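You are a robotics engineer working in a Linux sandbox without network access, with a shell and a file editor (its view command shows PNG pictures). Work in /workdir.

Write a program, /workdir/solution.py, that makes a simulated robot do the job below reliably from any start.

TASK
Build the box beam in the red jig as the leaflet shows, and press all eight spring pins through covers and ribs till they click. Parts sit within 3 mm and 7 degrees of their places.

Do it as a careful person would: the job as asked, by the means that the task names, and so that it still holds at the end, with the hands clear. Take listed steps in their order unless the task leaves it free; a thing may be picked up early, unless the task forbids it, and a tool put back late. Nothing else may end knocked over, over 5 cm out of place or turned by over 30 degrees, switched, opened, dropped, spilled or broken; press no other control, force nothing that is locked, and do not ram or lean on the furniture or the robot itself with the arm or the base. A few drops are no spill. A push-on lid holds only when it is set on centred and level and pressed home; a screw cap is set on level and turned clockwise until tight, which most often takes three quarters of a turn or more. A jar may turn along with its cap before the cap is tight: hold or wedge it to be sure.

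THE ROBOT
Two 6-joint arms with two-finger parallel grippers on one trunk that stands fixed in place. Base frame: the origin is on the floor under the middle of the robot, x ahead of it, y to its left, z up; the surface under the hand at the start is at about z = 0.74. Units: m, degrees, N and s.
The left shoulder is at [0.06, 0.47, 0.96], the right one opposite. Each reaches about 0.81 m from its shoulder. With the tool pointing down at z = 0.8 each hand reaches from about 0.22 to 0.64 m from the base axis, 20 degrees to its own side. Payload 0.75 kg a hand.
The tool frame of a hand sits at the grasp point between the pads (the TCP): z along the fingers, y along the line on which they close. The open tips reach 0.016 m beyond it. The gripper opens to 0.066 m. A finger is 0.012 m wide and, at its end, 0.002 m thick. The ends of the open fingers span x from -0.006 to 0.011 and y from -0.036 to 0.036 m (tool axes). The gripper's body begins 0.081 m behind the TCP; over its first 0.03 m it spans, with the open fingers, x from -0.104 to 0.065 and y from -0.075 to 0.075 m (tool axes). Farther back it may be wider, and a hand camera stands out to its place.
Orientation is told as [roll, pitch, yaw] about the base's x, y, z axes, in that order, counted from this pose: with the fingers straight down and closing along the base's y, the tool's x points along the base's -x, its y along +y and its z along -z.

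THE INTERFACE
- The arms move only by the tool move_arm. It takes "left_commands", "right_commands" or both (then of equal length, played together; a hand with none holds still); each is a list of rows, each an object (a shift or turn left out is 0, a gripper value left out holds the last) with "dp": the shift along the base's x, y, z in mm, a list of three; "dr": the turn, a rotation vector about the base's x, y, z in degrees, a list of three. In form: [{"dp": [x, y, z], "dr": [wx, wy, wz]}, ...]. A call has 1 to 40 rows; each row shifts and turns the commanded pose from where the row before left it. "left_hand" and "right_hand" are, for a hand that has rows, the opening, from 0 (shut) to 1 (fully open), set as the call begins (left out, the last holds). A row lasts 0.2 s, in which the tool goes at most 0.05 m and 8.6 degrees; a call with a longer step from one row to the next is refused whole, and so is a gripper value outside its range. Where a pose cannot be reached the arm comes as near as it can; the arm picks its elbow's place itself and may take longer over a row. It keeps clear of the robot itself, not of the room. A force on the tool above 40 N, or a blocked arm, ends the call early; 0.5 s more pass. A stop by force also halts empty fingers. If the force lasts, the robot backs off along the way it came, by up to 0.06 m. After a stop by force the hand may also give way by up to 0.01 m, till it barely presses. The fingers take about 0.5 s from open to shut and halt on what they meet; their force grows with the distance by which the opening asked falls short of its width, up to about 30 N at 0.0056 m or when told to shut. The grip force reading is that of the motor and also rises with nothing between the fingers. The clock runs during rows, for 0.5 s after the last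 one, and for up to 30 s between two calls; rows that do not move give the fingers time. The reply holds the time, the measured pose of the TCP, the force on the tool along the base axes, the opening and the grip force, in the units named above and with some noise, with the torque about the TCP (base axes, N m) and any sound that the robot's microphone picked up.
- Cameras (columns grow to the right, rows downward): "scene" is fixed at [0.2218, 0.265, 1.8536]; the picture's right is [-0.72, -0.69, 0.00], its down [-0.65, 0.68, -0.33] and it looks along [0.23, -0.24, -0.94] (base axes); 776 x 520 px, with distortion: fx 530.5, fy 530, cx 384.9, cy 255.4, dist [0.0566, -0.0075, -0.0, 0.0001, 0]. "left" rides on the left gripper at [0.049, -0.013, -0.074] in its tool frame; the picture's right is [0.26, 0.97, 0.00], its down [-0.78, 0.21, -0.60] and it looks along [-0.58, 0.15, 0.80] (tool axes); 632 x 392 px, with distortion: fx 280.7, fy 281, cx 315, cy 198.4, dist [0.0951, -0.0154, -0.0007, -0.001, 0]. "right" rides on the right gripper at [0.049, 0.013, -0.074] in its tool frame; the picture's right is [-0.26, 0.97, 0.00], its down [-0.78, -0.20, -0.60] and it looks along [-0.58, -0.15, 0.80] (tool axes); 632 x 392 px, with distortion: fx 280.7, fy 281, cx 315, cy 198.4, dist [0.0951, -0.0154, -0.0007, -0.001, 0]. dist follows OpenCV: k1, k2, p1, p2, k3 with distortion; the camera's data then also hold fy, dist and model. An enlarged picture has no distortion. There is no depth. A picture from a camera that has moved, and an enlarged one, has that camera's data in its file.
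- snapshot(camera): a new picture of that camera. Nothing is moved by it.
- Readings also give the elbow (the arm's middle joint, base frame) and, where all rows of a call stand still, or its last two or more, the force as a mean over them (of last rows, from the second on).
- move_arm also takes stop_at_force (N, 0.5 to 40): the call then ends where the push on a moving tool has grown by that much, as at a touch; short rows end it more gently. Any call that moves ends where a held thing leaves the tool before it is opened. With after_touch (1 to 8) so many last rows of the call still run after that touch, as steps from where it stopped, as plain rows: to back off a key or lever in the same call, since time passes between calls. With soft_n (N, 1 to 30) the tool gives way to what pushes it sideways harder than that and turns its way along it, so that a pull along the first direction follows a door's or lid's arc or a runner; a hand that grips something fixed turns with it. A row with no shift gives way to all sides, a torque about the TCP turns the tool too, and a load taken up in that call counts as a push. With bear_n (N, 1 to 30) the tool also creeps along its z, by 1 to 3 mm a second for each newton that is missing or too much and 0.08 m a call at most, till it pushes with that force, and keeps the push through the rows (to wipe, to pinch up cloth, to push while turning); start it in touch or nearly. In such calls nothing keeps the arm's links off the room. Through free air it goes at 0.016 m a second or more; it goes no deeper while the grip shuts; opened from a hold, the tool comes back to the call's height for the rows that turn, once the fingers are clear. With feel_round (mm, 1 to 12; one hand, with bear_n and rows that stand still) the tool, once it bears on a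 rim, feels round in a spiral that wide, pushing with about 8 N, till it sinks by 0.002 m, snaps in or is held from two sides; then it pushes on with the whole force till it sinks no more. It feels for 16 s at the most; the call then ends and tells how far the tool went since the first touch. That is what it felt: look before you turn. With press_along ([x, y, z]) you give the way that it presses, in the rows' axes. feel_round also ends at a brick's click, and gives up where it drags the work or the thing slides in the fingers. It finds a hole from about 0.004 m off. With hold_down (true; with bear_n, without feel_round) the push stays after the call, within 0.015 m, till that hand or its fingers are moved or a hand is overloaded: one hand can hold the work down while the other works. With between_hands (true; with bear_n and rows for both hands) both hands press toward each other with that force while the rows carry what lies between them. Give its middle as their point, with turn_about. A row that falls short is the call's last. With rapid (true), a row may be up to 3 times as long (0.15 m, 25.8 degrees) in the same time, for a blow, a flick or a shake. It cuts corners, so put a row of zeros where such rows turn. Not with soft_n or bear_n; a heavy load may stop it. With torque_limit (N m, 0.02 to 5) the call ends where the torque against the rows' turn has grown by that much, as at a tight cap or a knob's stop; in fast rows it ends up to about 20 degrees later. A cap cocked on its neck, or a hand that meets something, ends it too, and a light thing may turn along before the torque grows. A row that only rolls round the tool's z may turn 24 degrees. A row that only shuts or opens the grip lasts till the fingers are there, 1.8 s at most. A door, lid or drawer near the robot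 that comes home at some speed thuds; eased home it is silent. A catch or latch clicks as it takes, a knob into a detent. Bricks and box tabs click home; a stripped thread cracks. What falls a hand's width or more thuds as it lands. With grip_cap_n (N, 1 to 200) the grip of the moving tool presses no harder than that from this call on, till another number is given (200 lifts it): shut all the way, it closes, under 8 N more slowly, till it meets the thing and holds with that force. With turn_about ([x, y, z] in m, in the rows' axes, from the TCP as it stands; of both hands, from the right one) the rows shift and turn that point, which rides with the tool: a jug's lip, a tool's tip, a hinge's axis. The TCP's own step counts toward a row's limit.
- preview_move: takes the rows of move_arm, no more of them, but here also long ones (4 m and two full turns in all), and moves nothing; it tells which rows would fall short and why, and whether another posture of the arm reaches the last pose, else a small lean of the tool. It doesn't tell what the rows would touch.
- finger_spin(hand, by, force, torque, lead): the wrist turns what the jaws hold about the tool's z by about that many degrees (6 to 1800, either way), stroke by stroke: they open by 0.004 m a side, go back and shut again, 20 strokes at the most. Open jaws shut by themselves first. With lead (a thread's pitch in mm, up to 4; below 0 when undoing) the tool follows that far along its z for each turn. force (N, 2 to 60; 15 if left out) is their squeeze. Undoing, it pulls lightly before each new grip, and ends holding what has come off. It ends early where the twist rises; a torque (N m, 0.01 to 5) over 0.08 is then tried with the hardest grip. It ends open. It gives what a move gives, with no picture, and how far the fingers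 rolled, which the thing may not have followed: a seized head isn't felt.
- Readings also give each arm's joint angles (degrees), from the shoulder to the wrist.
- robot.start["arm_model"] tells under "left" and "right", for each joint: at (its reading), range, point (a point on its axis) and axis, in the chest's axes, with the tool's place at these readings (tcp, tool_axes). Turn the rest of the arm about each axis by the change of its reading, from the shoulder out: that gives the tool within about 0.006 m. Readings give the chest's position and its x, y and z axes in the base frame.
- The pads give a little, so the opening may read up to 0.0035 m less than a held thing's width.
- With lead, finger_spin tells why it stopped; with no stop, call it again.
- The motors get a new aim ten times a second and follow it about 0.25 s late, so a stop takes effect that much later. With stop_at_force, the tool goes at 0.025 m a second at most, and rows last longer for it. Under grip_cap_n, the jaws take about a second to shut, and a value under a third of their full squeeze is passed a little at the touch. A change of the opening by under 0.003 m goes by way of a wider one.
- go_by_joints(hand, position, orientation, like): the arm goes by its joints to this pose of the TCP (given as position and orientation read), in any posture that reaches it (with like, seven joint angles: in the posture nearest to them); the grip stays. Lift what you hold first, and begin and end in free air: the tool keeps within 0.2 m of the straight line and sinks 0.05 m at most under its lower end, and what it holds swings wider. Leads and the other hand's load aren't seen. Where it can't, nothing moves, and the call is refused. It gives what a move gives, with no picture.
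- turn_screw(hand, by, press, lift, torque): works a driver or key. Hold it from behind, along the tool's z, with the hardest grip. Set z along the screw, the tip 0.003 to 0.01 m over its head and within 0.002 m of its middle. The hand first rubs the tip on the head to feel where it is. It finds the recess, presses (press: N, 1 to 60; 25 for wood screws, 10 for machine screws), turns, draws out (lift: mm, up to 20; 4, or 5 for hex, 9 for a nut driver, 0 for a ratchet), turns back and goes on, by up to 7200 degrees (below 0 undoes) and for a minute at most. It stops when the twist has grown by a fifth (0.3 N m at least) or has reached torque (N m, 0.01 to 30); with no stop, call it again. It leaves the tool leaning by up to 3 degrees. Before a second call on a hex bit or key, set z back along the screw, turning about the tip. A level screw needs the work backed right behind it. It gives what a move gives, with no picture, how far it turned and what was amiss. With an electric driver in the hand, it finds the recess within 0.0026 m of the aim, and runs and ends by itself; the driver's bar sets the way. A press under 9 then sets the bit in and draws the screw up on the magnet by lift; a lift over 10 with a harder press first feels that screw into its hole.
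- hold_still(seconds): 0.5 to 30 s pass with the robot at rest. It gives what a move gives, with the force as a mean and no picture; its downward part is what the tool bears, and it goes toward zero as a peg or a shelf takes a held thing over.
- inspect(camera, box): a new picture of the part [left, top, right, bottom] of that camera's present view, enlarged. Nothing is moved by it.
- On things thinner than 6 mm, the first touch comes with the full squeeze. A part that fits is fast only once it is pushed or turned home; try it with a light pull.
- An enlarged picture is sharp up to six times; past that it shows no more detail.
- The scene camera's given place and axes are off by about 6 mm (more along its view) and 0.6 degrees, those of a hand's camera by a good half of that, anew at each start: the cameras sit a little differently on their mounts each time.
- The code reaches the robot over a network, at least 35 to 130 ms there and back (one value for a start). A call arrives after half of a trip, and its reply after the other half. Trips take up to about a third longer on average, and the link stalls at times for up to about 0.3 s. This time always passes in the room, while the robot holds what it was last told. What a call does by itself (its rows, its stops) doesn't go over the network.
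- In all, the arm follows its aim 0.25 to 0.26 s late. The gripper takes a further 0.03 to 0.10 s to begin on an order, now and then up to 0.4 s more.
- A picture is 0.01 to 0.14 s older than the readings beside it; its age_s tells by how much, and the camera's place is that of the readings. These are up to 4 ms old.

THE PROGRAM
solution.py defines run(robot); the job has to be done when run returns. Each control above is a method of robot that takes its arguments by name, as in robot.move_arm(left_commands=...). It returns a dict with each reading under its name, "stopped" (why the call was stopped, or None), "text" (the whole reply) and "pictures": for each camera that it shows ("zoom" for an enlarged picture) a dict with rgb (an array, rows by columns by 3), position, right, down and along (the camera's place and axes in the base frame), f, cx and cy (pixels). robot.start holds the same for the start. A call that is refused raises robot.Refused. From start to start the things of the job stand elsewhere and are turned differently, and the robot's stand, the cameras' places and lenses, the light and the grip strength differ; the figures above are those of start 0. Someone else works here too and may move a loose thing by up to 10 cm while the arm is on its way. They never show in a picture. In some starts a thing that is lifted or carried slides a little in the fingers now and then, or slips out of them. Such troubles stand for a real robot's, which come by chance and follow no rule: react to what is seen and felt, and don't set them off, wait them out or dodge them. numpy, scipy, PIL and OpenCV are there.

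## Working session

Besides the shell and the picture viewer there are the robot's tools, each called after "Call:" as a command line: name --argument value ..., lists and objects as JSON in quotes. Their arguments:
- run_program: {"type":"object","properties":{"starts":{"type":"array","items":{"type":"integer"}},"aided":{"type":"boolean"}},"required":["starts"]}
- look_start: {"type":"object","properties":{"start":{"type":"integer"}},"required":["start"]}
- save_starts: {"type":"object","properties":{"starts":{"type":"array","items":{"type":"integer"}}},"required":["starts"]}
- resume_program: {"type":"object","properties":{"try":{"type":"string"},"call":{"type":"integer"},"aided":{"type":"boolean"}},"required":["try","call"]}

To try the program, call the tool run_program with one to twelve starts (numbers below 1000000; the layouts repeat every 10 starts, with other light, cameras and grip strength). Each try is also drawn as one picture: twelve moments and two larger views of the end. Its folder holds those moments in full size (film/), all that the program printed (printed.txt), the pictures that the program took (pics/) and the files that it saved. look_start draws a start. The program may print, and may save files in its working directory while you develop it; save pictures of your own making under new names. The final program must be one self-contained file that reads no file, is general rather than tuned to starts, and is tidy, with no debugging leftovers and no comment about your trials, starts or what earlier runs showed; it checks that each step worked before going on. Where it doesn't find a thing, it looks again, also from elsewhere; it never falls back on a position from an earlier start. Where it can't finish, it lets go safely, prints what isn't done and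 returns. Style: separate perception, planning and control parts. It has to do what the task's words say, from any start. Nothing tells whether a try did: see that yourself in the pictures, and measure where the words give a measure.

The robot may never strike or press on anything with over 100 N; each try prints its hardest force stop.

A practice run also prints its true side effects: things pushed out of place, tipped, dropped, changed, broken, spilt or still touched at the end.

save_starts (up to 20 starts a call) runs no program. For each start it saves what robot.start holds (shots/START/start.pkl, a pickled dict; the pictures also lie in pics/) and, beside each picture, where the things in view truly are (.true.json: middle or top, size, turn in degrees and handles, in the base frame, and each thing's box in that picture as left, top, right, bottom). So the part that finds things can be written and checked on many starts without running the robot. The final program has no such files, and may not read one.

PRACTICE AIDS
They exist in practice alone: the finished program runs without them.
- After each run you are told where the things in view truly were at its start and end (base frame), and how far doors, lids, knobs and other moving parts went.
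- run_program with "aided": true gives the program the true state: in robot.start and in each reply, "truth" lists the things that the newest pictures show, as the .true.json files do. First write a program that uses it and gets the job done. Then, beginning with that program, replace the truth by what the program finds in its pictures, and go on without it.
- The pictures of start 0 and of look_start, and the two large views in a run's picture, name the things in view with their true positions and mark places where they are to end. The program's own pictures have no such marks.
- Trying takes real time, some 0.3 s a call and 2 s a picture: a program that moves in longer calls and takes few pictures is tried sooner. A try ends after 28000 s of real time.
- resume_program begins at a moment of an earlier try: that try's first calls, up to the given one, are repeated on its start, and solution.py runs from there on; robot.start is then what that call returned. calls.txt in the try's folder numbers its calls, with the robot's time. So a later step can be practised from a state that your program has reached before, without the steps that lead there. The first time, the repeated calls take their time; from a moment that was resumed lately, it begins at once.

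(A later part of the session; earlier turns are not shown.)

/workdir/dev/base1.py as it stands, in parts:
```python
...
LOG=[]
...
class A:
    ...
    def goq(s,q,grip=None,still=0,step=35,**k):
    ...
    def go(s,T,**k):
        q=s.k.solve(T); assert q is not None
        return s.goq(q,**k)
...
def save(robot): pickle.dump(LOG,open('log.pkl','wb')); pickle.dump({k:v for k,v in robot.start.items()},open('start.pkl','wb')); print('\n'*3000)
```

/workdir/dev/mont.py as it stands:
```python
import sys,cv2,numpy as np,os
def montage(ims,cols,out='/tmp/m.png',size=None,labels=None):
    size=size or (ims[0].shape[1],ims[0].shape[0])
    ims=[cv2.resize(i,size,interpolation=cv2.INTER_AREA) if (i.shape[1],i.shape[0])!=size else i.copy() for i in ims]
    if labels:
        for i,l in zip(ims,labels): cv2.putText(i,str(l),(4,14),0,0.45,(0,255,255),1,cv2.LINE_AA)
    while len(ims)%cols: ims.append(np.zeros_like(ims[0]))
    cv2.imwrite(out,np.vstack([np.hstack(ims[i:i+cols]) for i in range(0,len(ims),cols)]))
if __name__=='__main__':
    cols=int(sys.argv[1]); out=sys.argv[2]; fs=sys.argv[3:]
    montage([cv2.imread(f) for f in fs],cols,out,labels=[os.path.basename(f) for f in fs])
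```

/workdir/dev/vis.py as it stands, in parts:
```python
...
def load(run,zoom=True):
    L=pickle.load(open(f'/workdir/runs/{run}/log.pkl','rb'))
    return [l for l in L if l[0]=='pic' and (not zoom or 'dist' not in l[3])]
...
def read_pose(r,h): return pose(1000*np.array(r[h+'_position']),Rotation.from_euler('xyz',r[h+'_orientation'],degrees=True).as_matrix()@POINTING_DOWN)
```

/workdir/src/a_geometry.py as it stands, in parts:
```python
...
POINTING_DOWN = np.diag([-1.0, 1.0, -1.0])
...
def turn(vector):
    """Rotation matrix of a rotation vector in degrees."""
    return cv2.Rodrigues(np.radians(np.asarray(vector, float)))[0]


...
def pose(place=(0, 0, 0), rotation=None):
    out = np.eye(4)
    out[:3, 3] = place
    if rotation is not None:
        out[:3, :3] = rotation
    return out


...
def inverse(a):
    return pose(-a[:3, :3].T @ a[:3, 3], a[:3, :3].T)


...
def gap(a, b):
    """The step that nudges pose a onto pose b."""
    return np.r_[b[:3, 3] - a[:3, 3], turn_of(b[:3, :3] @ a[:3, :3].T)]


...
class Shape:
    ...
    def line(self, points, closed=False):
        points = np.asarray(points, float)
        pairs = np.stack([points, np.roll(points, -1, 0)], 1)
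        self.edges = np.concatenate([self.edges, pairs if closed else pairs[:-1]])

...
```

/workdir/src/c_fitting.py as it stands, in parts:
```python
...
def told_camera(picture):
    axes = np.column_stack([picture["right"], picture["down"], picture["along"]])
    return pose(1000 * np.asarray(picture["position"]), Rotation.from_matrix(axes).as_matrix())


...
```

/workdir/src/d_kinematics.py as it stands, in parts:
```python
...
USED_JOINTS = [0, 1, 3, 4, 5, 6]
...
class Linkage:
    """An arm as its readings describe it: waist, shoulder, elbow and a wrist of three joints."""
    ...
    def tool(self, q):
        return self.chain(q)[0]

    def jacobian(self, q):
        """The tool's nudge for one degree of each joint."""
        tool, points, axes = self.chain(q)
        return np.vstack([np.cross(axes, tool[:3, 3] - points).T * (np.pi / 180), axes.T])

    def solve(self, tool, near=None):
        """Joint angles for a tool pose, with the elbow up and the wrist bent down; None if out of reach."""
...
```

View /tmp/m.png

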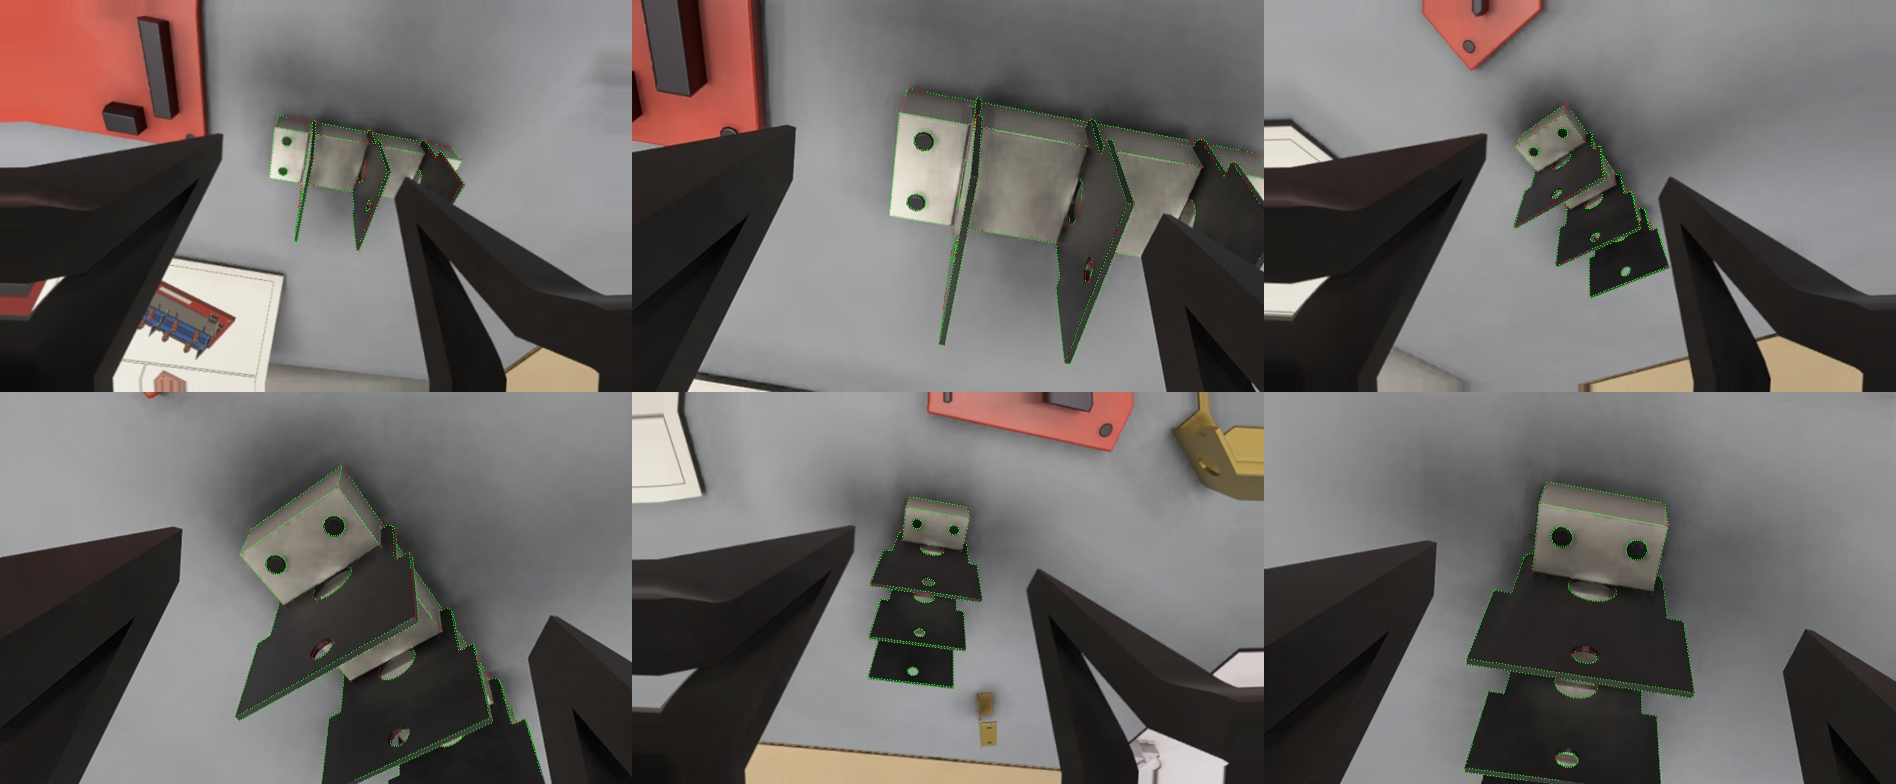

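```bash
cd /workdir && cat > /tmp/a.py <<'E'
import sys,json; sys.path[:0]=['/workdir/dev']
from vis import *
np.set_printoptions(precision=2,suppress=True,linewidth=200,formatter={'float':lambda x:'%6.2f'%x})
for run,side in (('006_start5','left'),('006_start9','right')):
    S=pickle.load(open(f'runs/{run}/start.pkl','rb')); L=pickle.load(open(f'runs/{run}/log.pkl','rb'))
    k=Linkage(S['arm_model'][side],S['chest position']); pa=pq=None
    print(run,side)
    for l in L:
        if l[0]=='move' and l[1]==side:
            q=k.solve(read_pose(l[3],side),l[2])
            if pa is not None and (abs(l[2]-pa).max()<6 or np.random.rand()<.45): print('daim',l[2]-pa,'dq',q-pq,'lag',l[2]-q)
            pa,pq=l[2],q
E
python3 /tmp/a.py
```

```text
006_start5 left
daim [-20.95  30.83 -49.06  51.30  25.27 165.65] dq [-19.77  31.38 -48.98  46.93  25.34 169.51] lag [ -0.56   0.15  -0.21   1.55  -0.84  -1.02]
daim [ 39.72  15.68 -30.06 -53.33  -4.63 -109.50] dq [ 40.24  15.72 -32.08 -54.24  -2.80 -110.24] lag [ -0.27  -2.01   3.09   0.46  -3.18   0.49]
daim [ 10.93  -8.88  32.32   0.28 -51.26  39.45] dq [ 11.08  -9.35  34.93   1.80 -51.88  39.24] lag [ -0.16  -2.49   2.52  -1.22  -3.62   1.47]
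daim [ 26.29   8.45 -15.57 -26.08  11.75 208.74] dq [ 26.27   6.13 -12.35 -24.30   8.63 207.07] lag [ -0.07   0.67  -1.42  -0.05   0.75  -0.09]
daim [  3.39  -9.99  12.03  -4.83  -5.84 -14.16] dq [  3.12  -8.73  11.23  -4.27  -5.56 -14.45] lag [  0.19  -0.59  -0.61  -0.61   0.48   0.20]
daim [-28.65 -17.14  25.08  15.20  17.92 -62.84] dq [-29.13 -14.09  21.23  16.20  19.79 -62.91] lag [  0.53  -1.66   0.54  -0.69   0.02  -0.09]
daim [ -1.51   1.30  23.96  12.93 -54.33 139.43] dq [ -0.43  -0.58  24.11   9.62 -53.49 141.86] lag [ -0.55   0.22   0.39   2.62  -0.82  -2.52]
daim [-10.84  -5.60  14.47  13.19 -26.58  62.75] dq [-10.72  -6.79  16.61  12.01 -27.99  63.25] lag [  0.23  -0.18  -0.70  -0.38   0.46   0.91]
daim [ -1.13  -0.69   0.06  -0.89  -0.73  -0.09] dq [ -1.06  -0.37  -0.07  -0.37  -0.38   0.10] lag [  0.16  -0.50  -0.57  -0.90   0.11   0.73]
daim [  1.40   1.63  -0.19   0.92   2.14   2.34] dq [  1.45   0.17  -0.01   0.06   1.96   2.68] lag [  0.11   0.97  -0.75  -0.04   0.29   0.39]
daim [ -1.19  -0.97   1.01   0.01  -2.63  -4.15] dq [ -1.22   0.05   0.35   0.25  -2.33  -3.95] lag [  0.14  -0.06  -0.09  -0.28  -0.01   0.19]
daim [  1.85  -0.50  -1.26  -0.81   1.60   3.08] dq [  1.82  -0.04  -0.70  -0.69   1.37   2.57] lag [  0.16  -0.52  -0.65  -0.39   0.22   0.70]
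daim [  0.23   1.19   1.16  -1.11   0.83   0.60] dq [  0.05  -0.03   0.76  -0.80   0.55   0.42] lag [  0.34   0.70  -0.25  -0.70   0.50   0.88]
daim [ -1.20   0.11  -0.44   1.58  -2.03  -1.18] dq [ -0.76   0.04  -0.01   0.67  -1.48  -0.23] lag [ -0.10   0.77  -0.69   0.20  -0.06  -0.07]
daim [ -0.13  -0.75   0.54  -0.05  -0.09  -1.74] dq [ -0.19  -0.03   0.12   0.38  -0.24  -2.12] lag [ -0.05   0.06  -0.27  -0.23   0.09   0.30]
daim [ -0.62  -0.56   0.09   1.34   1.24  -1.02] dq [ -0.69  -0.01   0.13   1.28   0.84  -1.25] lag [  0.02  -0.50  -0.31  -0.17   0.49   0.53]
daim [  1.70   0.89  -1.46  -1.41  -1.83   1.77] dq [  1.66  -0.06  -0.50  -0.84  -1.46   1.93] lag [  0.06   0.45  -1.27  -0.74   0.12   0.37]
daim [ -0.84  -0.37   0.90   0.50   0.15   2.62] dq [ -0.70   0.04  -0.11   0.10   0.05   2.54] lag [ -0.08   0.05  -0.26  -0.34   0.22   0.45]
daim [  0.28   0.46   0.45  -0.05   0.70  -2.35] dq [ -0.01  -0.04   0.35  -0.02   0.58  -2.27] lag [  0.21   0.55  -0.16  -0.38   0.34   0.37]
daim [ -0.67  -0.14  -1.84  -0.55   0.57   2.33] dq [ -0.18   0.04  -1.20  -0.33   0.96   2.20] lag [ -0.28   0.37  -0.81  -0.60  -0.05   0.50]
daim [-34.66 -17.86  -2.29  21.70  32.12 -50.42] dq [-35.32 -16.65  -2.71  21.60  31.97 -50.41] lag [  0.38  -0.83  -0.39  -0.50   0.11   0.48]
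daim [  0.00   0.00   0.00   0.00   0.00   0.00] dq [ -0.01  -0.03  -0.33   0.02   0.46  -0.11] lag [  0.39  -0.80  -0.06  -0.53  -0.35   0.59]
daim [  0.00   0.00   0.00   0.00   0.00   0.00] dq [ -0.23  -0.02  -0.05   0.39  -0.02  -0.40] lag [  0.62  -0.77  -0.02  -0.91  -0.33   1.00]
daim [  0.00   0.00   0.00   0.00   0.00   0.00] dq [  0.01  -0.07  -0.04  -0.02   0.01   0.02] lag [  0.61  -0.71   0.02  -0.89  -0.33   0.98]
daim [  0.00   0.00   0.00   0.00   0.00   0.00] dq [ -0.01   0.05  -0.09  -0.00   0.05  -0.01] lag [  0.62  -0.75   0.11  -0.89  -0.38   0.99]
daim [-26.58 -20.00  20.34   0.00  -0.34 -26.58] dq [-26.30 -20.40  19.29   0.08   0.40 -26.11] lag [  0.34  -0.35   1.17  -0.97  -1.12   0.52]
006_start9 right
daim [ 32.12  13.53 -29.44 -47.97  35.84 -139.30] dq [ 31.72  12.08 -26.23 -45.47  32.42 -140.42] lag [  0.17   0.78  -1.86  -0.65   1.07  -0.10]
daim [-12.90 -27.58  45.88  22.41 -38.62  35.09] dq [-12.61 -25.78  44.35  21.32 -37.57  35.05] lag [ -0.12  -1.01  -0.33   0.43   0.02  -0.07]
daim [  9.59  16.84 -30.42  -6.15  28.53  39.76] dq [  9.93  15.51 -29.77  -7.50  27.94  40.99] lag [  0.35   0.58  -0.99  -0.41   0.60   0.55]
daim [ -3.75  10.01 -12.72   9.92  -0.11  12.18] dq [ -3.32   9.88 -12.20   9.27  -0.05  12.64] lag [ -0.08   0.71  -1.50   0.24   0.53   0.09]
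daim [  8.68  42.54 -69.86  -0.95  23.88  21.56] dq [  9.05  41.21 -68.23  -1.61  22.94  21.72] lag [ -0.19   0.63  -1.84   0.93   0.80  -0.68]
daim [ 14.03  16.69 -34.93 -36.07  38.42 -34.42] dq [ 13.74  14.43 -32.36 -32.80  36.59 -37.54] lag [ -0.13   0.58  -1.69   0.49   0.82  -0.61]
daim [ 22.29   4.48  -0.27 -42.40  -4.14 -70.42] dq [ 21.87   4.41  -0.02 -40.28  -3.98 -71.28] lag [  0.26   0.50  -1.09  -0.85   0.32   0.06]
daim [ 26.93 -28.61  51.35 -45.71 -36.13 103.76] dq [ 26.93 -30.10  54.51 -45.22 -39.24 101.97] lag [  0.45  -0.83  -0.45  -1.12   0.32   1.49]
daim [ -1.21  10.07 -19.52   6.82  14.76  30.86] dq [ -0.68   8.39 -18.23   5.40  13.87  32.05] lag [ -0.08   0.85  -1.74   0.29   1.22   0.29]
daim [  0.97  -0.48  -0.60   0.12  -0.53  -1.83] dq [  0.79   0.02  -1.11   0.26   0.30  -1.55] lag [  0.09   0.36  -1.24   0.15   0.39   0.01]
daim [ -0.79   0.29  -0.27  -2.38   1.97   1.97] dq [ -0.63   0.11  -0.24  -2.06   1.42   2.07] lag [ -0.07   0.54  -1.27  -0.17   0.94  -0.09]
daim [ -0.39   0.13   1.47   2.98  -0.65  -0.93] dq [ -0.38   0.27   0.23   2.61   0.07  -0.96] lag [ -0.08   0.41  -0.03   0.20   0.22  -0.06]
daim [  1.29   0.44   0.04  -1.48   0.39   0.08] dq [  0.87   0.31   0.39  -0.70  -0.00  -0.24] lag [  0.33   0.54  -0.39  -0.58   0.61   0.26]
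daim [  0.02  -0.11   0.29   2.01  -0.36   2.09] dq [  0.02   0.01   0.25   1.27   0.14   1.68] lag [  0.34   0.42  -0.34   0.17   0.11   0.66]
daim [ -1.36   0.26  -1.61  -2.87  -1.40  -1.65] dq [ -0.93   0.24  -0.92  -2.48  -1.47  -1.03] lag [ -0.09   0.43  -1.03  -0.22   0.18   0.04]
daim [ -0.35  -1.47   1.66   1.03   0.12   1.10] dq [ -0.22   0.01   1.35   0.37  -0.29   0.97] lag [ -0.22  -1.05  -0.72   0.44   0.59   0.17]
daim [  0.13   0.77  -0.13   0.46   1.69  -3.18] dq [ -0.07  -0.10   0.21   0.99   1.48  -3.17] lag [ -0.02  -0.18  -1.06  -0.08   0.81   0.16]
daim [  0.87  -0.16  -1.83  -1.24  -2.40   1.96] dq [  0.74   0.05  -1.77  -1.16  -2.15   1.89] lag [  0.11  -0.40  -1.11  -0.15   0.55   0.24]
daim [  1.04   0.14   1.09   0.36   1.13  -0.97] dq [  1.10  -0.06   1.10  -0.03   0.50  -0.46] lag [  0.04  -0.19  -1.13   0.23   1.19  -0.27]
daim [ -2.10   0.34   0.66   1.40   1.45   1.91] dq [ -2.06   0.07   0.60   1.32   1.35   1.44] lag [  0.00   0.08  -1.07   0.31   1.29   0.20]
daim [  1.82  -0.30  -0.77   0.70  -0.18  -2.25] dq [  1.88  -0.05  -0.35   0.93   0.32  -2.05] lag [ -0.05  -0.18  -1.49   0.08   0.79  -0.00]
daim [  0.00   0.00   0.00   0.00   0.00   0.00] dq [ -0.02  -0.08   0.06   0.37   0.24  -0.49] lag [  0.59  -0.79   0.75  -0.72  -0.30   0.93]
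daim [  0.00   0.00   0.00   0.00   0.00   0.00] dq [ -0.02  -0.10   0.20  -0.10  -0.07   0.00] lag [  0.60  -0.68   0.55  -0.62  -0.23   0.92]
daim [  0.00   0.00   0.00   0.00   0.00   0.00] dq [  0.01  -0.02   0.00  -0.10   0.04   0.03] lag [  0.59  -0.66   0.54  -0.52  -0.27   0.89]
daim [  0.00   0.00   0.00   0.00   0.00   0.00] dq [ -0.01  -0.05   0.04   0.00   0.01   0.39] lag [  0.60  -0.62   0.51  -0.52  -0.27   0.50]
daim [-26.60 -19.98  20.31   0.00  -0.33 -26.60] dq [-26.77 -20.20  19.69   0.17   0.28 -27.10] lag [  0.77  -0.40   1.13  -0.70  -0.89   1.00]
```

```bash
cd /workdir && cat > /tmp/a.py <<'E'
import sys,json; sys.path[:0]=['/workdir/dev']
from vis import *
np.set_printoptions(precision=2,suppress=True,linewidth=200,formatter={'float':lambda x:'%5.2f'%x})
for run,side in (('006_start5','left'),):
    S=pickle.load(open(f'runs/{run}/start.pkl','rb')); L=pickle.load(open(f'runs/{run}/log.pkl','rb'))
    k=Linkage(S['arm_model'][side],S['chest position']); pa=pq=None
    M=inverse(read_pose(S,side))@told_camera(S['pictures'][side])
    for i,l in enumerate(L):
        if l[0]=='move' and l[1]==side:
            T=read_pose(l[3],side)
            q=np.array(l[3][side+'_joint angles'])[USED_JOINTS]
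            c=L[i+1] if i+1<len(L) and L[i+1][0]=='pic' and L[i+1][1]==side else None
            if pa is not None and (abs(l[2]-pa).max()<6 or i%3==0): print('da',l[2]-pa,'lag',l[2]-q,'read-fk',gap(k.tool(q),T),'cam-read',gap(T,told_camera(c[3])@inverse(M)) if c else '')
            pa,pq=l[2],q
print(l[3]['text'])
E
python3 /tmp/a.py
```

```text
da [-20.95 30.83 -49.06 51.30 25.27 165.65] lag [-0.54  0.19 -0.27  1.54 -0.73 -0.95] read-fk [-0.22  0.01 -0.07  0.05  0.09  0.02] cam-read [-0.51 -1.12  0.40  0.05  0.13 -0.02]
da [39.72 15.68 -30.06 -53.33 -4.63 -109.50] lag [-0.29 -1.85  2.84  0.48 -2.99  0.53] read-fk [ 0.12  0.08 -0.33  0.03  0.05  0.14] cam-read [-0.87 -1.65 -0.47  0.03  0.20 -0.01]
da [10.93 -8.88 32.32  0.28 -51.26 39.45] lag [-0.20 -2.42  2.41 -1.15 -3.56  1.51] read-fk [ 0.31  0.04 -0.22 -0.03  0.07  0.11] cam-read [-0.25 -1.66  0.31 -0.04  0.13 -0.13]
da [ 3.39 -9.99 12.03 -4.83 -5.84 -14.16] lag [ 0.18 -0.51 -0.62 -0.75  0.47  0.36] read-fk [ 0.41  0.34 -0.50  0.10 -0.02  0.11] cam-read [-0.53  0.30 -0.24  0.00 -0.01 -0.07]
da [-28.65 -17.14 25.08 15.20 17.92 -62.84] lag [ 0.52 -1.75  0.63 -0.75 -0.09 -0.08] read-fk [ 0.16  0.22  0.13  0.01 -0.12  0.04] cam-read [ 0.27  0.26 -0.42 -0.02  0.02 -0.04]
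da [-4.34 26.27 -35.36 16.13 43.39 -114.85] lag [ 0.02  0.51 -1.32  0.02  0.66 -0.33] read-fk [ 0.13  0.29 -0.57  0.11  0.03  0.14] cam-read [-0.16  0.09 -0.70  0.05 -0.05 -0.08]
da [-20.61 -7.19 -1.65 10.74 12.37 -218.85] lag [ 0.13 -3.93  4.48 -0.33 -3.57  1.15] read-fk [ 0.49  0.31 -0.02 -0.00  0.03  0.09] cam-read [ 0.79 -1.69 -0.18 -0.09  0.07 -0.06]
da [-10.84 -5.60 14.47 13.19 -26.58 62.75] lag [ 0.20 -0.23 -0.69 -0.38  0.40  0.93] read-fk [ 0.25 -0.08  0.38 -0.09 -0.06  0.02] cam-read 
da [-1.13 -0.69  0.06 -0.89 -0.73 -0.09] lag [ 0.18 -0.52 -0.53 -1.08  0.07  0.94] read-fk [ 0.18  0.14  0.12  0.01 -0.12  0.07] cam-read [-0.18  0.11 -0.22  0.02 -0.00 -0.11]
da [ 1.40  1.63 -0.19  0.92  2.14  2.34] lag [ 0.08  1.01 -0.82 -0.16  0.31  0.48] read-fk [ 0.60  0.12  0.06  0.04 -0.08  0.06] cam-read [-0.59 -0.01 -0.31  0.10  0.00 -0.05]
da [-1.19 -0.97  1.01  0.01 -2.63 -4.15] lag [ 0.09 -0.06 -0.11 -0.34 -0.01  0.23] read-fk [ 0.46  0.27  0.16  0.00 -0.05  0.05] cam-read [-0.78  0.27 -0.32  0.12  0.10 -0.26]
da [ 1.85 -0.50 -1.26 -0.81  1.60  3.08] lag [ 0.13 -0.46 -0.76 -0.45  0.29  0.71] read-fk [ 0.55 -0.05  0.16  0.04 -0.04  0.03] cam-read [-0.25  0.33 -0.24  0.05 -0.07 -0.05]
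da [ 0.23  1.19  1.16 -1.11  0.83  0.60] lag [ 0.27  0.73 -0.31 -0.66  0.42  0.91] read-fk [ 0.57 -0.10  0.04 -0.12 -0.02  0.10] cam-read [-0.56  0.44 -0.34  0.13 -0.05 -0.02]
da [-1.20  0.11 -0.44  1.58 -2.03 -1.18] lag [-0.13  0.84 -0.75  0.22 -0.01  0.03] read-fk [ 0.26  0.11 -0.26 -0.00  0.04  0.15] cam-read [-0.37  0.07 -0.09  0.03 -0.07 -0.07]
da [-0.13 -0.75  0.54 -0.05 -0.09 -1.74] lag [-0.07  0.09 -0.31 -0.23  0.09  0.29] read-fk [ 0.25 -0.03 -0.05  0.01 -0.00  0.01] cam-read [-0.41 -0.05 -0.19  0.03 -0.03 -0.00]
da [-0.62 -0.56  0.09  1.34  1.24 -1.02] lag [ 0.01 -0.47 -0.32 -0.19  0.44  0.57] read-fk [ 0.19 -0.13 -0.13 -0.04 -0.03  0.02] cam-read [-0.47  0.39 -0.19  0.10  0.02  0.03]
da [ 1.70  0.89 -1.46 -1.41 -1.83  1.77] lag [ 0.01  0.43 -1.28 -0.70  0.11  0.44] read-fk [ 0.28  0.09  0.25 -0.09 -0.00  0.13] cam-read [-0.03 -0.05 -0.12  0.07 -0.12 -0.07]
da [-0.84 -0.37  0.90  0.50  0.15  2.62] lag [-0.13  0.06 -0.28 -0.40  0.16  0.46] read-fk [ 0.57  0.04  0.13 -0.04 -0.07  0.01] cam-read [-0.37  0.57 -0.19 -0.01 -0.01  0.23]
da [ 0.28  0.46  0.45 -0.05  0.70 -2.35] lag [ 0.15  0.52 -0.14 -0.45  0.26  0.41] read-fk [ 0.54  0.26  0.23 -0.05 -0.09  0.03] cam-read [-0.52  0.05 -0.21  0.11 -0.03 -0.02]
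da [-0.67 -0.14 -1.84 -0.55  0.57  2.33] lag [-0.32  0.38 -0.78 -0.70 -0.17  0.54] read-fk [ 0.50  0.10 -0.06 -0.04 -0.10 -0.01] cam-read [-0.30  0.43 -0.21  0.03  0.01  0.10]
da [ 0.00  0.00  0.00  0.00  0.00  0.00] lag [ 0.42 -0.78 -0.08 -0.60 -0.45  0.72] read-fk [ 0.41 -0.04 -0.07  0.05 -0.10  0.08] cam-read [-0.20  0.05  0.01 -0.03 -0.02 -0.06]
da [ 0.00  0.00  0.00  0.00  0.00  0.00] lag [ 0.62 -0.78 -0.08 -0.90 -0.35  1.02] read-fk [ 0.31 -0.15  0.32 -0.03 -0.08  0.02] cam-read [-0.38  0.21  0.04  0.04 -0.03  0.01]
da [ 0.00  0.00  0.00  0.00  0.00  0.00] lag [ 0.62 -0.68  0.02 -0.90 -0.45  1.02] read-fk [ 0.36 -0.13 -0.20 -0.01 -0.08  0.02] cam-read [-0.19  0.18 -0.10  0.02 -0.00  0.01]
da [ 0.00  0.00  0.00  0.00  0.00  0.00] lag [ 0.62 -0.68  0.02 -0.90 -0.35  1.02] read-fk [ 0.32 -0.05  0.00  0.02  0.02  0.02] cam-read [-0.27 -0.06 -0.14  0.00 -0.09 -0.00]
time: 226.8
left_position: [0.2994, 0.518, 1.0047]
left_orientation: [-1.1, 0.0, 0.0]
left_ft_force: [0.7, -0.5, -1.0]
left_moment: [0.02, 0.0, 0.0]
left_grip_width: 0.0661
left_grasp_force: 0.1
left_joint angles: [-12.2, -20.5, 0.0, 121.5, 1.1, 79.3, -12.4]
left_elbow: [0.0125, 0.461, 1.2634]
right_position: [0.3022, -0.5201, 1.0023]
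right_orientation: [1.0, -0.1, -0.1]
right_ft_force: [7.5, -1.8, 0.8]
right_moment: [-0.18, -0.2, 0.03]
right_grip_width: 0.0659
right_grasp_force: 0.0
right_joint angles: [-12.5, -19.9, 0.0, 121.5, 1.0, 78.6, -12.6]
right_elbow: [0.0122, -0.4596, 1.2607]
right joints allow a turn about the tool's z of: [180.0, -160.0]
chest position: [-0.0002, 0.0, 0.96]
chest axes: [[1.0, 0.0, 0.0], [0.0, 1.0, 0.0], [0.0, 0.0, 1.0]]
```

```bash
cd /workdir && cat > /tmp/exp.py <<'E'
def run(robot):
    arms={h:A(robot,h) for h in('left','right')}
    for h,g in(('left',1),('right',-1)):
        a=arms[h]; a.go(pose((300,g*500,1000),POINTING_DOWN))
    for h,g in(('left',1),('right',-1)):
        a=arms[h]
        T=pose((520,g*30,900),turn(-40*Y)@POINTING_DOWN) if h=='left' else pose((450,-150,900),turn(20*Z)@turn(-30*Y)@POINTING_DOWN)
        a.go(T,still=3); q=a.aim.copy(); LOG.append(('mark',h,'stairs'))
        amp=np.array([.7,1.5,1.5,1.2,1.,1.2])
        for u in list(np.linspace(0,1,7)[1:])+list(np.linspace(1,-1,17)[1:])+list(np.linspace(-1,1,17)[1:]):
            a.goq(q+u*amp,still=1)
        LOG.append(('mark',h,'wait'))
        for i in range(3): a.goq(a.aim,still=10)
        LOG.append(('mark',h,'ramps'))
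        for n in (1,2,4,8):
            for u in(-1,1):
                q0=a.aim.copy(); Ts=[a.k.tool(q0+(q+u*amp-q0)*i/n) for i in range(n+1)]
                rows=[{'dp':list(gap(x,y)[:3]),'dr':list(gap(x,y)[3:])} for x,y in zip(Ts,Ts[1:])]
                a.r=robot.move_arm(**{h+'_commands':rows}); a.aim=q+u*amp
                LOG.append(('move',h,a.aim.copy(),{x:y for x,y in a.r.items() if x not in('pictures','truth')}))
                a.goq(a.aim,still=2)
        a.go(pose((300,g*500,1000),POINTING_DOWN))
    save(robot)
E
cat src/a_geometry.py src/c_fitting.py src/d_kinematics.py dev/base1.py /tmp/exp.py > solution.py
```

```text
(no output)
```

Call:
run_program --starts '[0,1]' --aided true

```text
start 0: the program crashed; ended at 57 s after 45 calls; force stops 0; side effects: none; picture: runs/008_start0/film.png
truly, at the start (base frame, m): notched channel middle [0.418, 0.064, 0.763], turned -90.0 degrees; flanged rib middle [0.489, 0.151, 0.759], turned -4.0 degrees; flanged rib middle [0.442, 0.263, 0.759], turned -121.0 degrees; flanged rib middle [0.501, 0.557, 0.759], turned -164.0 degrees; flanged rib middle [0.336, 0.299, 0.759], turned 74.0 degrees; baffle plate middle [0.595, 0.43, 0.779], turned -90.0 degrees; baffle plate middle [0.595, 0.39, 0.779], turned -90.0 degrees; baffle plate middle [0.595, 0.35, 0.779], turned -90.0 degrees; hat cover middle [0.352, -0.183, 0.748], turned -13.0 degrees; hat cover middle [0.468, -0.162, 0.748], turned -97.0 degrees; spring pin middle [0.413, -0.269, 0.746], turned -16.0 degrees; spring pin middle [0.327, 0.208, 0.746], turned 57.0 degrees; spring pin middle [0.601, -0.31, 0.746], turned 121.0 degrees; spring pin middle [0.369, -0.1, 0.746], turned -81.0 degrees; spring pin middle [0.478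, -0.28, 0.746], turned -67.0 degrees; spring pin middle [0.474, 0.043, 0.746], turned 170.0 degrees
truly, at the end (base frame, m): notched channel middle [0.418, 0.064, 0.763], turned -90.0 degrees; flanged rib middle [0.489, 0.151, 0.759], turned -4.0 degrees; flanged rib middle [0.442, 0.263, 0.759], turned -121.0 degrees; flanged rib middle [0.501, 0.557, 0.759], turned -164.0 degrees; flanged rib middle [0.336, 0.299, 0.759], turned 74.0 degrees; baffle plate middle [0.595, 0.43, 0.779], turned -90.0 degrees; baffle plate middle [0.595, 0.39, 0.779], turned -90.0 degrees; baffle plate middle [0.595, 0.35, 0.779], turned -90.0 degrees; hat cover middle [0.352, -0.183, 0.748], turned -13.0 degrees; hat cover middle [0.468, -0.162, 0.748], turned -97.0 degrees; spring pin middle [0.413, -0.269, 0.746], turned -16.0 degrees; spring pin middle [0.327, 0.208, 0.746], turned 57.0 degrees; spring pin middle [0.601, -0.31, 0.746], turned 121.0 degrees; spring pin middle [0.369, -0.1, 0.746], turned -81.0 degrees; spring pin middle [0.478, -0.28, 0.746], turned -67.0 degrees; spring pin middle [0.474, 0.043, 0.746], turned 170.0 degrees
Traceback (most recent call last):
  File "solution.py", line 540, in run
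    a.r=robot.move_arm(**{h+'_commands':rows}); a.aim=q+u*amp
        ~~~~~~~~~~~~~~^^^^^^^^^^^^^^^^^^^^^^^^
Refused: row 1 steps farther than a row can; nothing moved

start 1: the program crashed; ended at 57 s after 45 calls; force stops 0; side effects: none; picture: runs/008_start1/film.png
truly, at the start (base frame, m): notched channel middle [0.409, 0.086, 0.763], turned 93.0 degrees; flanged rib middle [0.609, 0.102, 0.759], turned -9.0 degrees; flanged rib middle [0.663, 0.263, 0.759], turned -86.0 degrees; flanged rib middle [0.638, 0.185, 0.759], turned -18.0 degrees; flanged rib middle [0.389, 0.315, 0.759], turned -66.0 degrees; baffle plate middle [0.545, 0.33, 0.779], turned -90.0 degrees; baffle plate middle [0.545, 0.29, 0.779], turned -90.0 degrees; baffle plate middle [0.545, 0.25, 0.779], turned -90.0 degrees; hat cover middle [0.674, -0.314, 0.748], turned 42.0 degrees; hat cover middle [0.626, -0.079, 0.748], turned 102.0 degrees; spring pin middle [0.398, -0.255, 0.746], turned -31.0 degrees; spring pin middle [0.325, -0.301, 0.746], turned 120.0 degrees; spring pin middle [0.523, -0.183, 0.746], turned -101.0 degrees; spring pin middle [0.277, -0.172, 0.746], turned 118.0 degrees; spring pin middle [0.321, -0.018, 0.746], turned 91.0 degrees; spring pin middle [0.436, -0.108, 0.746], turned 10.0 degrees
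truly, at the end (base frame, m): notched channel middle [0.409, 0.086, 0.763], turned 93.0 degrees; flanged rib middle [0.609, 0.102, 0.759], turned -9.0 degrees; flanged rib middle [0.663, 0.263, 0.759], turned -86.0 degrees; flanged rib middle [0.638, 0.185, 0.759], turned -18.0 degrees; flanged rib middle [0.389, 0.315, 0.759], turned -66.0 degrees; baffle plate middle [0.545, 0.33, 0.779], turned -90.0 degrees; baffle plate middle [0.545, 0.29, 0.779], turned -90.0 degrees; baffle plate middle [0.545, 0.25, 0.779], turned -90.0 degrees; hat cover middle [0.674, -0.314, 0.748], turned 42.0 degrees; hat cover middle [0.626, -0.079, 0.748], turned 102.0 degrees; spring pin middle [0.398, -0.255, 0.746], turned -31.0 degrees; spring pin middle [0.325, -0.301, 0.746], turned 120.0 degrees; spring pin middle [0.523, -0.183, 0.746], turned -101.0 degrees; spring pin middle [0.277, -0.172, 0.746], turned 118.0 degrees; spring pin middle [0.321, -0.018, 0.746], turned 91.0 degrees; spring pin middle [0.436, -0.108, 0.746], turned 10.0 degrees
Traceback (most recent call last):
  File "solution.py", line 540, in run
    a.r=robot.move_arm(**{h+'_commands':rows}); a.aim=q+u*amp
        ~~~~~~~~~~~~~~^^^^^^^^^^^^^^^^^^^^^^^^
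Refused: row 1 steps farther than a row can; nothing moved
```

```bash
cd /workdir && sed -i 's/for n in (1,2,4,8)/for n in (2,3,5,10)/; s/^def run(robot):/def run(robot):\n    try: go(robot)\n    finally: save(robot)\ndef go(robot):/' /tmp/exp.py && cat src/a_geometry.py src/c_fitting.py src/d_kinematics.py dev/base1.py /tmp/exp.py > solution.py
```

```text
(no output)
```

Call:
run_program --starts '[0,1]' --aided true

```text
start 0: the program ran to its end; ended at 157 s after 120 calls; force stops 0; side effects: none; picture: runs/009_start0/film.png
truly, at the start (base frame, m): notched channel middle [0.418, 0.064, 0.763], turned -90.0 degrees; flanged rib middle [0.489, 0.151, 0.759], turned -4.0 degrees; flanged rib middle [0.442, 0.263, 0.759], turned -121.0 degrees; flanged rib middle [0.501, 0.557, 0.759], turned -164.0 degrees; flanged rib middle [0.336, 0.299, 0.759], turned 74.0 degrees; baffle plate middle [0.595, 0.43, 0.779], turned -90.0 degrees; baffle plate middle [0.595, 0.39, 0.779], turned -90.0 degrees; baffle plate middle [0.595, 0.35, 0.779], turned -90.0 degrees; hat cover middle [0.352, -0.183, 0.748], turned -13.0 degrees; hat cover middle [0.468, -0.162, 0.748], turned -97.0 degrees; spring pin middle [0.413, -0.269, 0.746], turned -16.0 degrees; spring pin middle [0.327, 0.208, 0.746], turned 57.0 degrees; spring pin middle [0.601, -0.31, 0.746], turned 121.0 degrees; spring pin middle [0.369, -0.1, 0.746], turned -81.0 degrees; spring pin middle [0.478, -0.28, 0.746], turned -67.0 degrees; spring pin middle [0.474, 0.043, 0.746], turned 170.0 degrees
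truly, at the end (base frame, m): notched channel middle [0.418, 0.064, 0.763], turned -90.0 degrees; flanged rib middle [0.489, 0.151, 0.759], turned -4.0 degrees; flanged rib middle [0.442, 0.263, 0.759], turned -121.0 degrees; flanged rib middle [0.501, 0.557, 0.759], turned -164.0 degrees; flanged rib middle [0.336, 0.299, 0.759], turned 74.0 degrees; baffle plate middle [0.595, 0.43, 0.779], turned -90.0 degrees; baffle plate middle [0.595, 0.39, 0.779], turned -90.0 degrees; baffle plate middle [0.595, 0.35, 0.779], turned -90.0 degrees; hat cover middle [0.352, -0.183, 0.748], turned -13.0 degrees; hat cover middle [0.468, -0.162, 0.748], turned -97.0 degrees; spring pin middle [0.413, -0.269, 0.746], turned -16.0 degrees; spring pin middle [0.327, 0.208, 0.746], turned 57.0 degrees; spring pin middle [0.601, -0.31, 0.746], turned 121.0 degrees; spring pin middle [0.369, -0.1, 0.746], turned -81.0 degrees; spring pin middle [0.478, -0.28, 0.746], turned -67.0 degrees; spring pin middle [0.474, 0.043, 0.746], turned 170.0 degrees

start 1: the program ran to its end; ended at 159 s after 120 calls; force stops 0; side effects: none; picture: runs/009_start1/film.png
truly, at the start (base frame, m): notched channel middle [0.409, 0.086, 0.763], turned 93.0 degrees; flanged rib middle [0.609, 0.102, 0.759], turned -9.0 degrees; flanged rib middle [0.663, 0.263, 0.759], turned -86.0 degrees; flanged rib middle [0.638, 0.185, 0.759], turned -18.0 degrees; flanged rib middle [0.389, 0.315, 0.759], turned -66.0 degrees; baffle plate middle [0.545, 0.33, 0.779], turned -90.0 degrees; baffle plate middle [0.545, 0.29, 0.779], turned -90.0 degrees; baffle plate middle [0.545, 0.25, 0.779], turned -90.0 degrees; hat cover middle [0.674, -0.314, 0.748], turned 42.0 degrees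; hat cover middle [0.626, -0.079, 0.748], turned 102.0 degrees; spring pin middle [0.398, -0.255, 0.746], turned -31.0 degrees; spring pin middle [0.325, -0.301, 0.746], turned 120.0 degrees; spring pin middle [0.523, -0.183, 0.746], turned -101.0 degrees; spring pin middle [0.277, -0.172, 0.746], turned 118.0 degrees; spring pin middle [0.321, -0.018, 0.746], turned 91.0 degrees; spring pin middle [0.436, -0.108, 0.746], turned 10.0 degrees
truly, at the end (base frame, m): notched channel middle [0.409, 0.086, 0.763], turned 93.0 degrees; flanged rib middle [0.609, 0.102, 0.759], turned -9.0 degrees; flanged rib middle [0.663, 0.263, 0.759], turned -86.0 degrees; flanged rib middle [0.638, 0.185, 0.759], turned -18.0 degrees; flanged rib middle [0.389, 0.315, 0.759], turned -66.0 degrees; baffle plate middle [0.545, 0.33, 0.779], turned -90.0 degrees; baffle plate middle [0.545, 0.29, 0.779], turned -90.0 degrees; baffle plate middle [0.545, 0.25, 0.779], turned -90.0 degrees; hat cover middle [0.674, -0.314, 0.748], turned 42.0 degrees; hat cover middle [0.626, -0.079, 0.748], turned 102.0 degrees; spring pin middle [0.398, -0.255, 0.746], turned -31.0 degrees; spring pin middle [0.325, -0.301, 0.746], turned 120.0 degrees; spring pin middle [0.523, -0.183, 0.746], turned -101.0 degrees; spring pin middle [0.277, -0.172, 0.746], turned 118.0 degrees; spring pin middle [0.321, -0.018, 0.746], turned 91.0 degrees; spring pin middle [0.436, -0.108, 0.746], turned 10.0 degrees
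```

```bash
cd /workdir && cat > /tmp/a.py <<'E'
import sys,json; sys.path[:0]=['/workdir/dev']
from vis import *
np.set_printoptions(precision=2,suppress=True,linewidth=200,formatter={'float':lambda x:'%5.2f'%x})
def qest(k,r,side):
    q0=np.array(r[side+'_joint angles'])[USED_JOINTS]; T=read_pose(r,side); q=q0.copy()
    for _ in range(2):
        W=np.array([1/.12]*3+[1/.05]*3)
        J=np.vstack([k.jacobian(q)*W[:,None],np.eye(6)/.04]); b=np.r_[gap(k.tool(q),T)*W,(q0-q)/.04]
        q=q+np.linalg.lstsq(J,b,rcond=None)[0]
    return q
img=np.full((4*230,6*300,3),255,np.uint8); row=0
for run in ('009_start0','009_start1'):
  for side in('left','right'):
    S=pickle.load(open(f'runs/{run}/start.pkl','rb')); L=pickle.load(open(f'runs/{run}/log.pkl','rb'))
    k=Linkage(S['arm_model'][side],S['chest position']); tag=None; D={}
    print(run,side,k.shoulder,k.upper,k.fore,k.hand,k.crook)
    for l in L:
        if l[0]=='mark' and l[1]==side: tag=l[2]
        if l[0]=='move' and l[1]==side and tag: D.setdefault(tag,[]).append((l[2],qest(k,l[3],side),l[3][side+'_ft_force']))
    a=np.array([d[0] for d in D['stairs']]); q=np.array([d[1] for d in D['stairs']]); c=(a.max(0)+a.min(0))/2
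    print('q',c)
    for j in range(6):
        o=np.array([j*300+150,row*230+115]); s=70
        for t in np.arange(-1.5,1.6,.5): cv2.line(img,(int(o[0]+t*s),o[1]-110),(int(o[0]+t*s),o[1]+110),(225,225,225)); cv2.line(img,(o[0]-110,int(o[1]+t*s)),(o[0]+110,int(o[1]+t*s)),(225,225,225))
        cv2.line(img,tuple(o+[-105,105]),tuple(o+[105,-105]),(170,170,170))
        P=(o+np.c_[a[:,j]-c[j],-(q[:,j]-c[j])]*s).astype(np.int32); cv2.polylines(img,[P],False,(200,0,0))
        for p in P: cv2.circle(img,tuple(p),2,(0,0,255),-1)
    row+=1
    if run=='009_start0' or side=='left':
      print(' stair end',D['stairs'][-1][0]-D['stairs'][-1][1],'wait',D['wait'][0][0]-D['wait'][0][1],D['wait'][-1][0]-D['wait'][-1][1])
      for i in range(0,16,2): print(' ramp',D['ramps'][i][0]-D['ramps'][i][1],'then',D['ramps'][i+1][0]-D['ramps'][i+1][1],D['ramps'][i+1][2])
cv2.imwrite('/tmp/m.png',img)
print(S['arm_model']['left'])
E
python3 /tmp/a.py
```

```text
009_start0 left [60.00 469.90 960.20] 305.89609346966165 299.9948499557951 199.7237592275892 11.221849926315556
q [52.99 46.68 56.77 -38.08 56.33 68.94]
 stair end [ 0.30  0.96 -1.95 -0.01  0.99 -0.01] wait [ 0.27  0.90 -1.85 -0.02  0.92 -0.01] [ 0.27  0.83 -1.76 -0.08  0.90  0.01]
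 ramp [ 0.19 -0.73 -2.52 -0.38  1.14 -0.27] then [ 0.18 -0.74 -2.42 -0.37  1.14 -0.28] [2.5, -3.1, -4.5]
 ramp [ 0.11  1.21 -1.90  0.33  1.62 -0.09] then [ 0.08  1.18 -2.11  0.33  1.65 -0.18] [0.7, -0.5, 2.6]
 ramp [ 0.06 -0.94 -1.92 -0.58  0.64  0.12] then [ 0.06 -0.90 -1.84 -0.59  0.64  0.12] [1.8, -3.3, -5.1]
 ramp [ 0.17  1.37 -2.11  0.23  1.42 -0.37] then [ 0.15  1.36 -2.15 -0.11  1.41 -0.18] [-1.8, 1.9, 2.2]
 ramp [ 0.03 -0.95 -2.03 -0.46  0.84 -0.06] then [ 0.04 -0.90 -2.03 -0.39  0.83 -0.09] [2.3, -3.5, -4.7]
 ramp [ 0.27  1.29 -1.92  0.32  1.64 -0.36] then [ 0.26  1.25 -1.92  0.33  1.52 -0.38] [0.2, 0.2, 2.6]
 ramp [-0.04 -0.95 -2.03 -0.57  0.93 -0.08] then [-0.02 -0.92 -1.95 -0.58  0.93 -0.06] [2.2, -2.8, -5.8]
 ramp [ 0.23  1.27 -1.93  0.25  1.42  0.03] then [ 0.22  1.26 -1.96  0.23  1.43  0.06] [-0.3, 0.6, 2.3]
009_start0 right [60.00 -470.10 960.20] 305.8970251571598 299.97908260410424 199.72796499238663 11.221313598176907
q [43.99 18.81 101.65 -21.55 33.62 39.28]
 stair end [ 0.39  0.94 -0.62 -0.75  0.64  0.97] wait [ 0.38  0.87 -0.65 -0.73  0.62  0.99] [ 0.35  0.83 -0.75 -0.72  0.53  0.97]
 ramp [ 0.20 -0.77 -1.23 -1.23  0.15  1.08] then [ 0.19 -0.75 -1.15 -1.15  0.15  1.06] [2.2, 1.1, -4.9]
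 ramp [ 0.48  1.01 -0.57 -0.77  0.84  1.37] then [ 0.47  0.88 -0.64 -0.87  0.63  1.35] [-0.5, -1.6, 2.6]
 ramp [ 0.15 -0.87 -0.81 -1.37 -0.23  1.35] then [ 0.20 -0.83 -0.80 -1.36  0.05  1.43] [2.4, 3.3, -5.2]
 ramp [ 0.49  0.80 -0.33 -0.85  0.55  1.46] then [ 0.48  0.76 -0.45 -0.85  0.55  1.39] [-0.2, 0.5, 2.8]
 ramp [ 0.12 -0.77 -1.00 -1.34 -0.13  1.17] then [ 0.09 -0.68 -0.97 -1.26 -0.14  1.15] [1.3, 1.5, -5.0]
 ramp [ 0.49  1.00 -0.59 -0.95  0.78  1.26] then [ 0.48  0.97 -0.63 -0.96  0.77  1.26] [0.6, 1.4, 2.3]
 ramp [ 0.22 -0.93 -0.96 -1.78  0.15  1.64] then [ 0.20 -0.85 -0.93 -1.77  0.15  1.64] [0.4, 1.6, -5.5]
 ramp [ 0.45  0.93 -0.69 -0.86  0.90  1.18] then [ 0.42  0.92 -0.72 -0.84  0.87  1.16] [1.0, 0.0, 3.2]
009_start1 left [59.70 470.00 960.10] 305.8357892726095 299.96254766220403 199.72653804639987 11.228111161998324
q [52.97 46.75 56.60 -38.04 56.39 68.86]
 stair end [ 0.07  0.50 -0.89  0.45  0.71 -0.15] wait [ 0.06  0.47 -0.94  0.47  0.70 -0.18] [ 0.06  0.38 -1.03  0.46  0.72 -0.14]
 ramp [ 0.01 -1.06 -1.76 -0.10  0.61 -0.05] then [ 0.03 -1.02 -1.66 -0.10  0.64  0.05] [1.1, -3.7, -4.4]
 ramp [-0.02  0.63 -0.57  0.67  0.82 -0.15] then [-0.01  0.59 -0.80  0.59  0.81 -0.24] [0.5, -1.1, 2.2]
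 ramp [-0.10 -1.44 -1.26 -0.01  0.40  0.07] then [-0.09 -1.39 -1.19 -0.02  0.40  0.16] [2.7, -4.9, -5.8]
 ramp [-0.01  0.81 -1.29  0.86  1.11 -0.44] then [-0.02  0.83 -1.46  0.78  1.12 -0.55] [-0.1, -0.6, 3.2]
 ramp [-0.11 -1.47 -1.25  0.15  0.41 -0.27] then [-0.12 -1.45 -1.17  0.17  0.40 -0.26] [3.2, -4.4, -5.2]
 ramp [ 0.11  0.66 -0.66  0.37  0.78  0.23] then [ 0.12  0.59 -0.67  0.36  0.73  0.25] [0.1, 1.6, 4.1]
 ramp [-0.10 -1.42 -1.39 -0.31  0.52  0.06] then [-0.10 -1.36 -1.36 -0.32  0.51  0.05] [2.7, -3.6, -4.9]
 ramp [ 0.09  0.75 -1.25  0.67  1.20 -0.47] then [ 0.10  0.72 -1.29  0.69  1.19 -0.45] [-2.5, 3.8, 2.8]
009_start1 right [59.70 -470.00 960.10] 305.85097678444646 300.03121504270183 199.8202191971573 11.217372472975306
q [43.96 18.80 101.61 -21.49 33.65 39.20]
{'at': [44.39, 22.62, 0.0, 78.73, 0.05, 79.6, 44.23], 'range': [[-175.0, 175.0], [-104.0, 70.0], [0.0, 0.0], [2.0, 178.0], [-175.0, 175.0], [-105.0, 126.0], [-175.0, 175.0]], 'point': [[0.06, 0.47, -0.0481], [0.06, 0.47, 0.0], [0.06, 0.47, 0.0], [0.1817, 0.3508, 0.254], [0.3219, 0.2137, 0.2147], [0.3919, 0.1451, 0.195], [0.3906, 0.1462, 0.0903]], 'axis': [[0.0, 0.0, -1.0], [0.6995, 0.7146, 0.0], [0.0, 0.0, 0.0], [0.6995, 0.7146, 0.0], [-0.7007, 0.6858, 0.1968], [0.6994, 0.7147, -0.0008], [0.0124, -0.011, 0.9999]], 'slides': [False, False, False, False, False, False, False], 'tcp': [0.3895, 0.1473, -0.0047], 'tool_axes': [[-0.9999, 0.0018, 0.0116], [0.0019, 0.9999, 0.011], [-0.0116, 0.011, -0.9999]]}
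```

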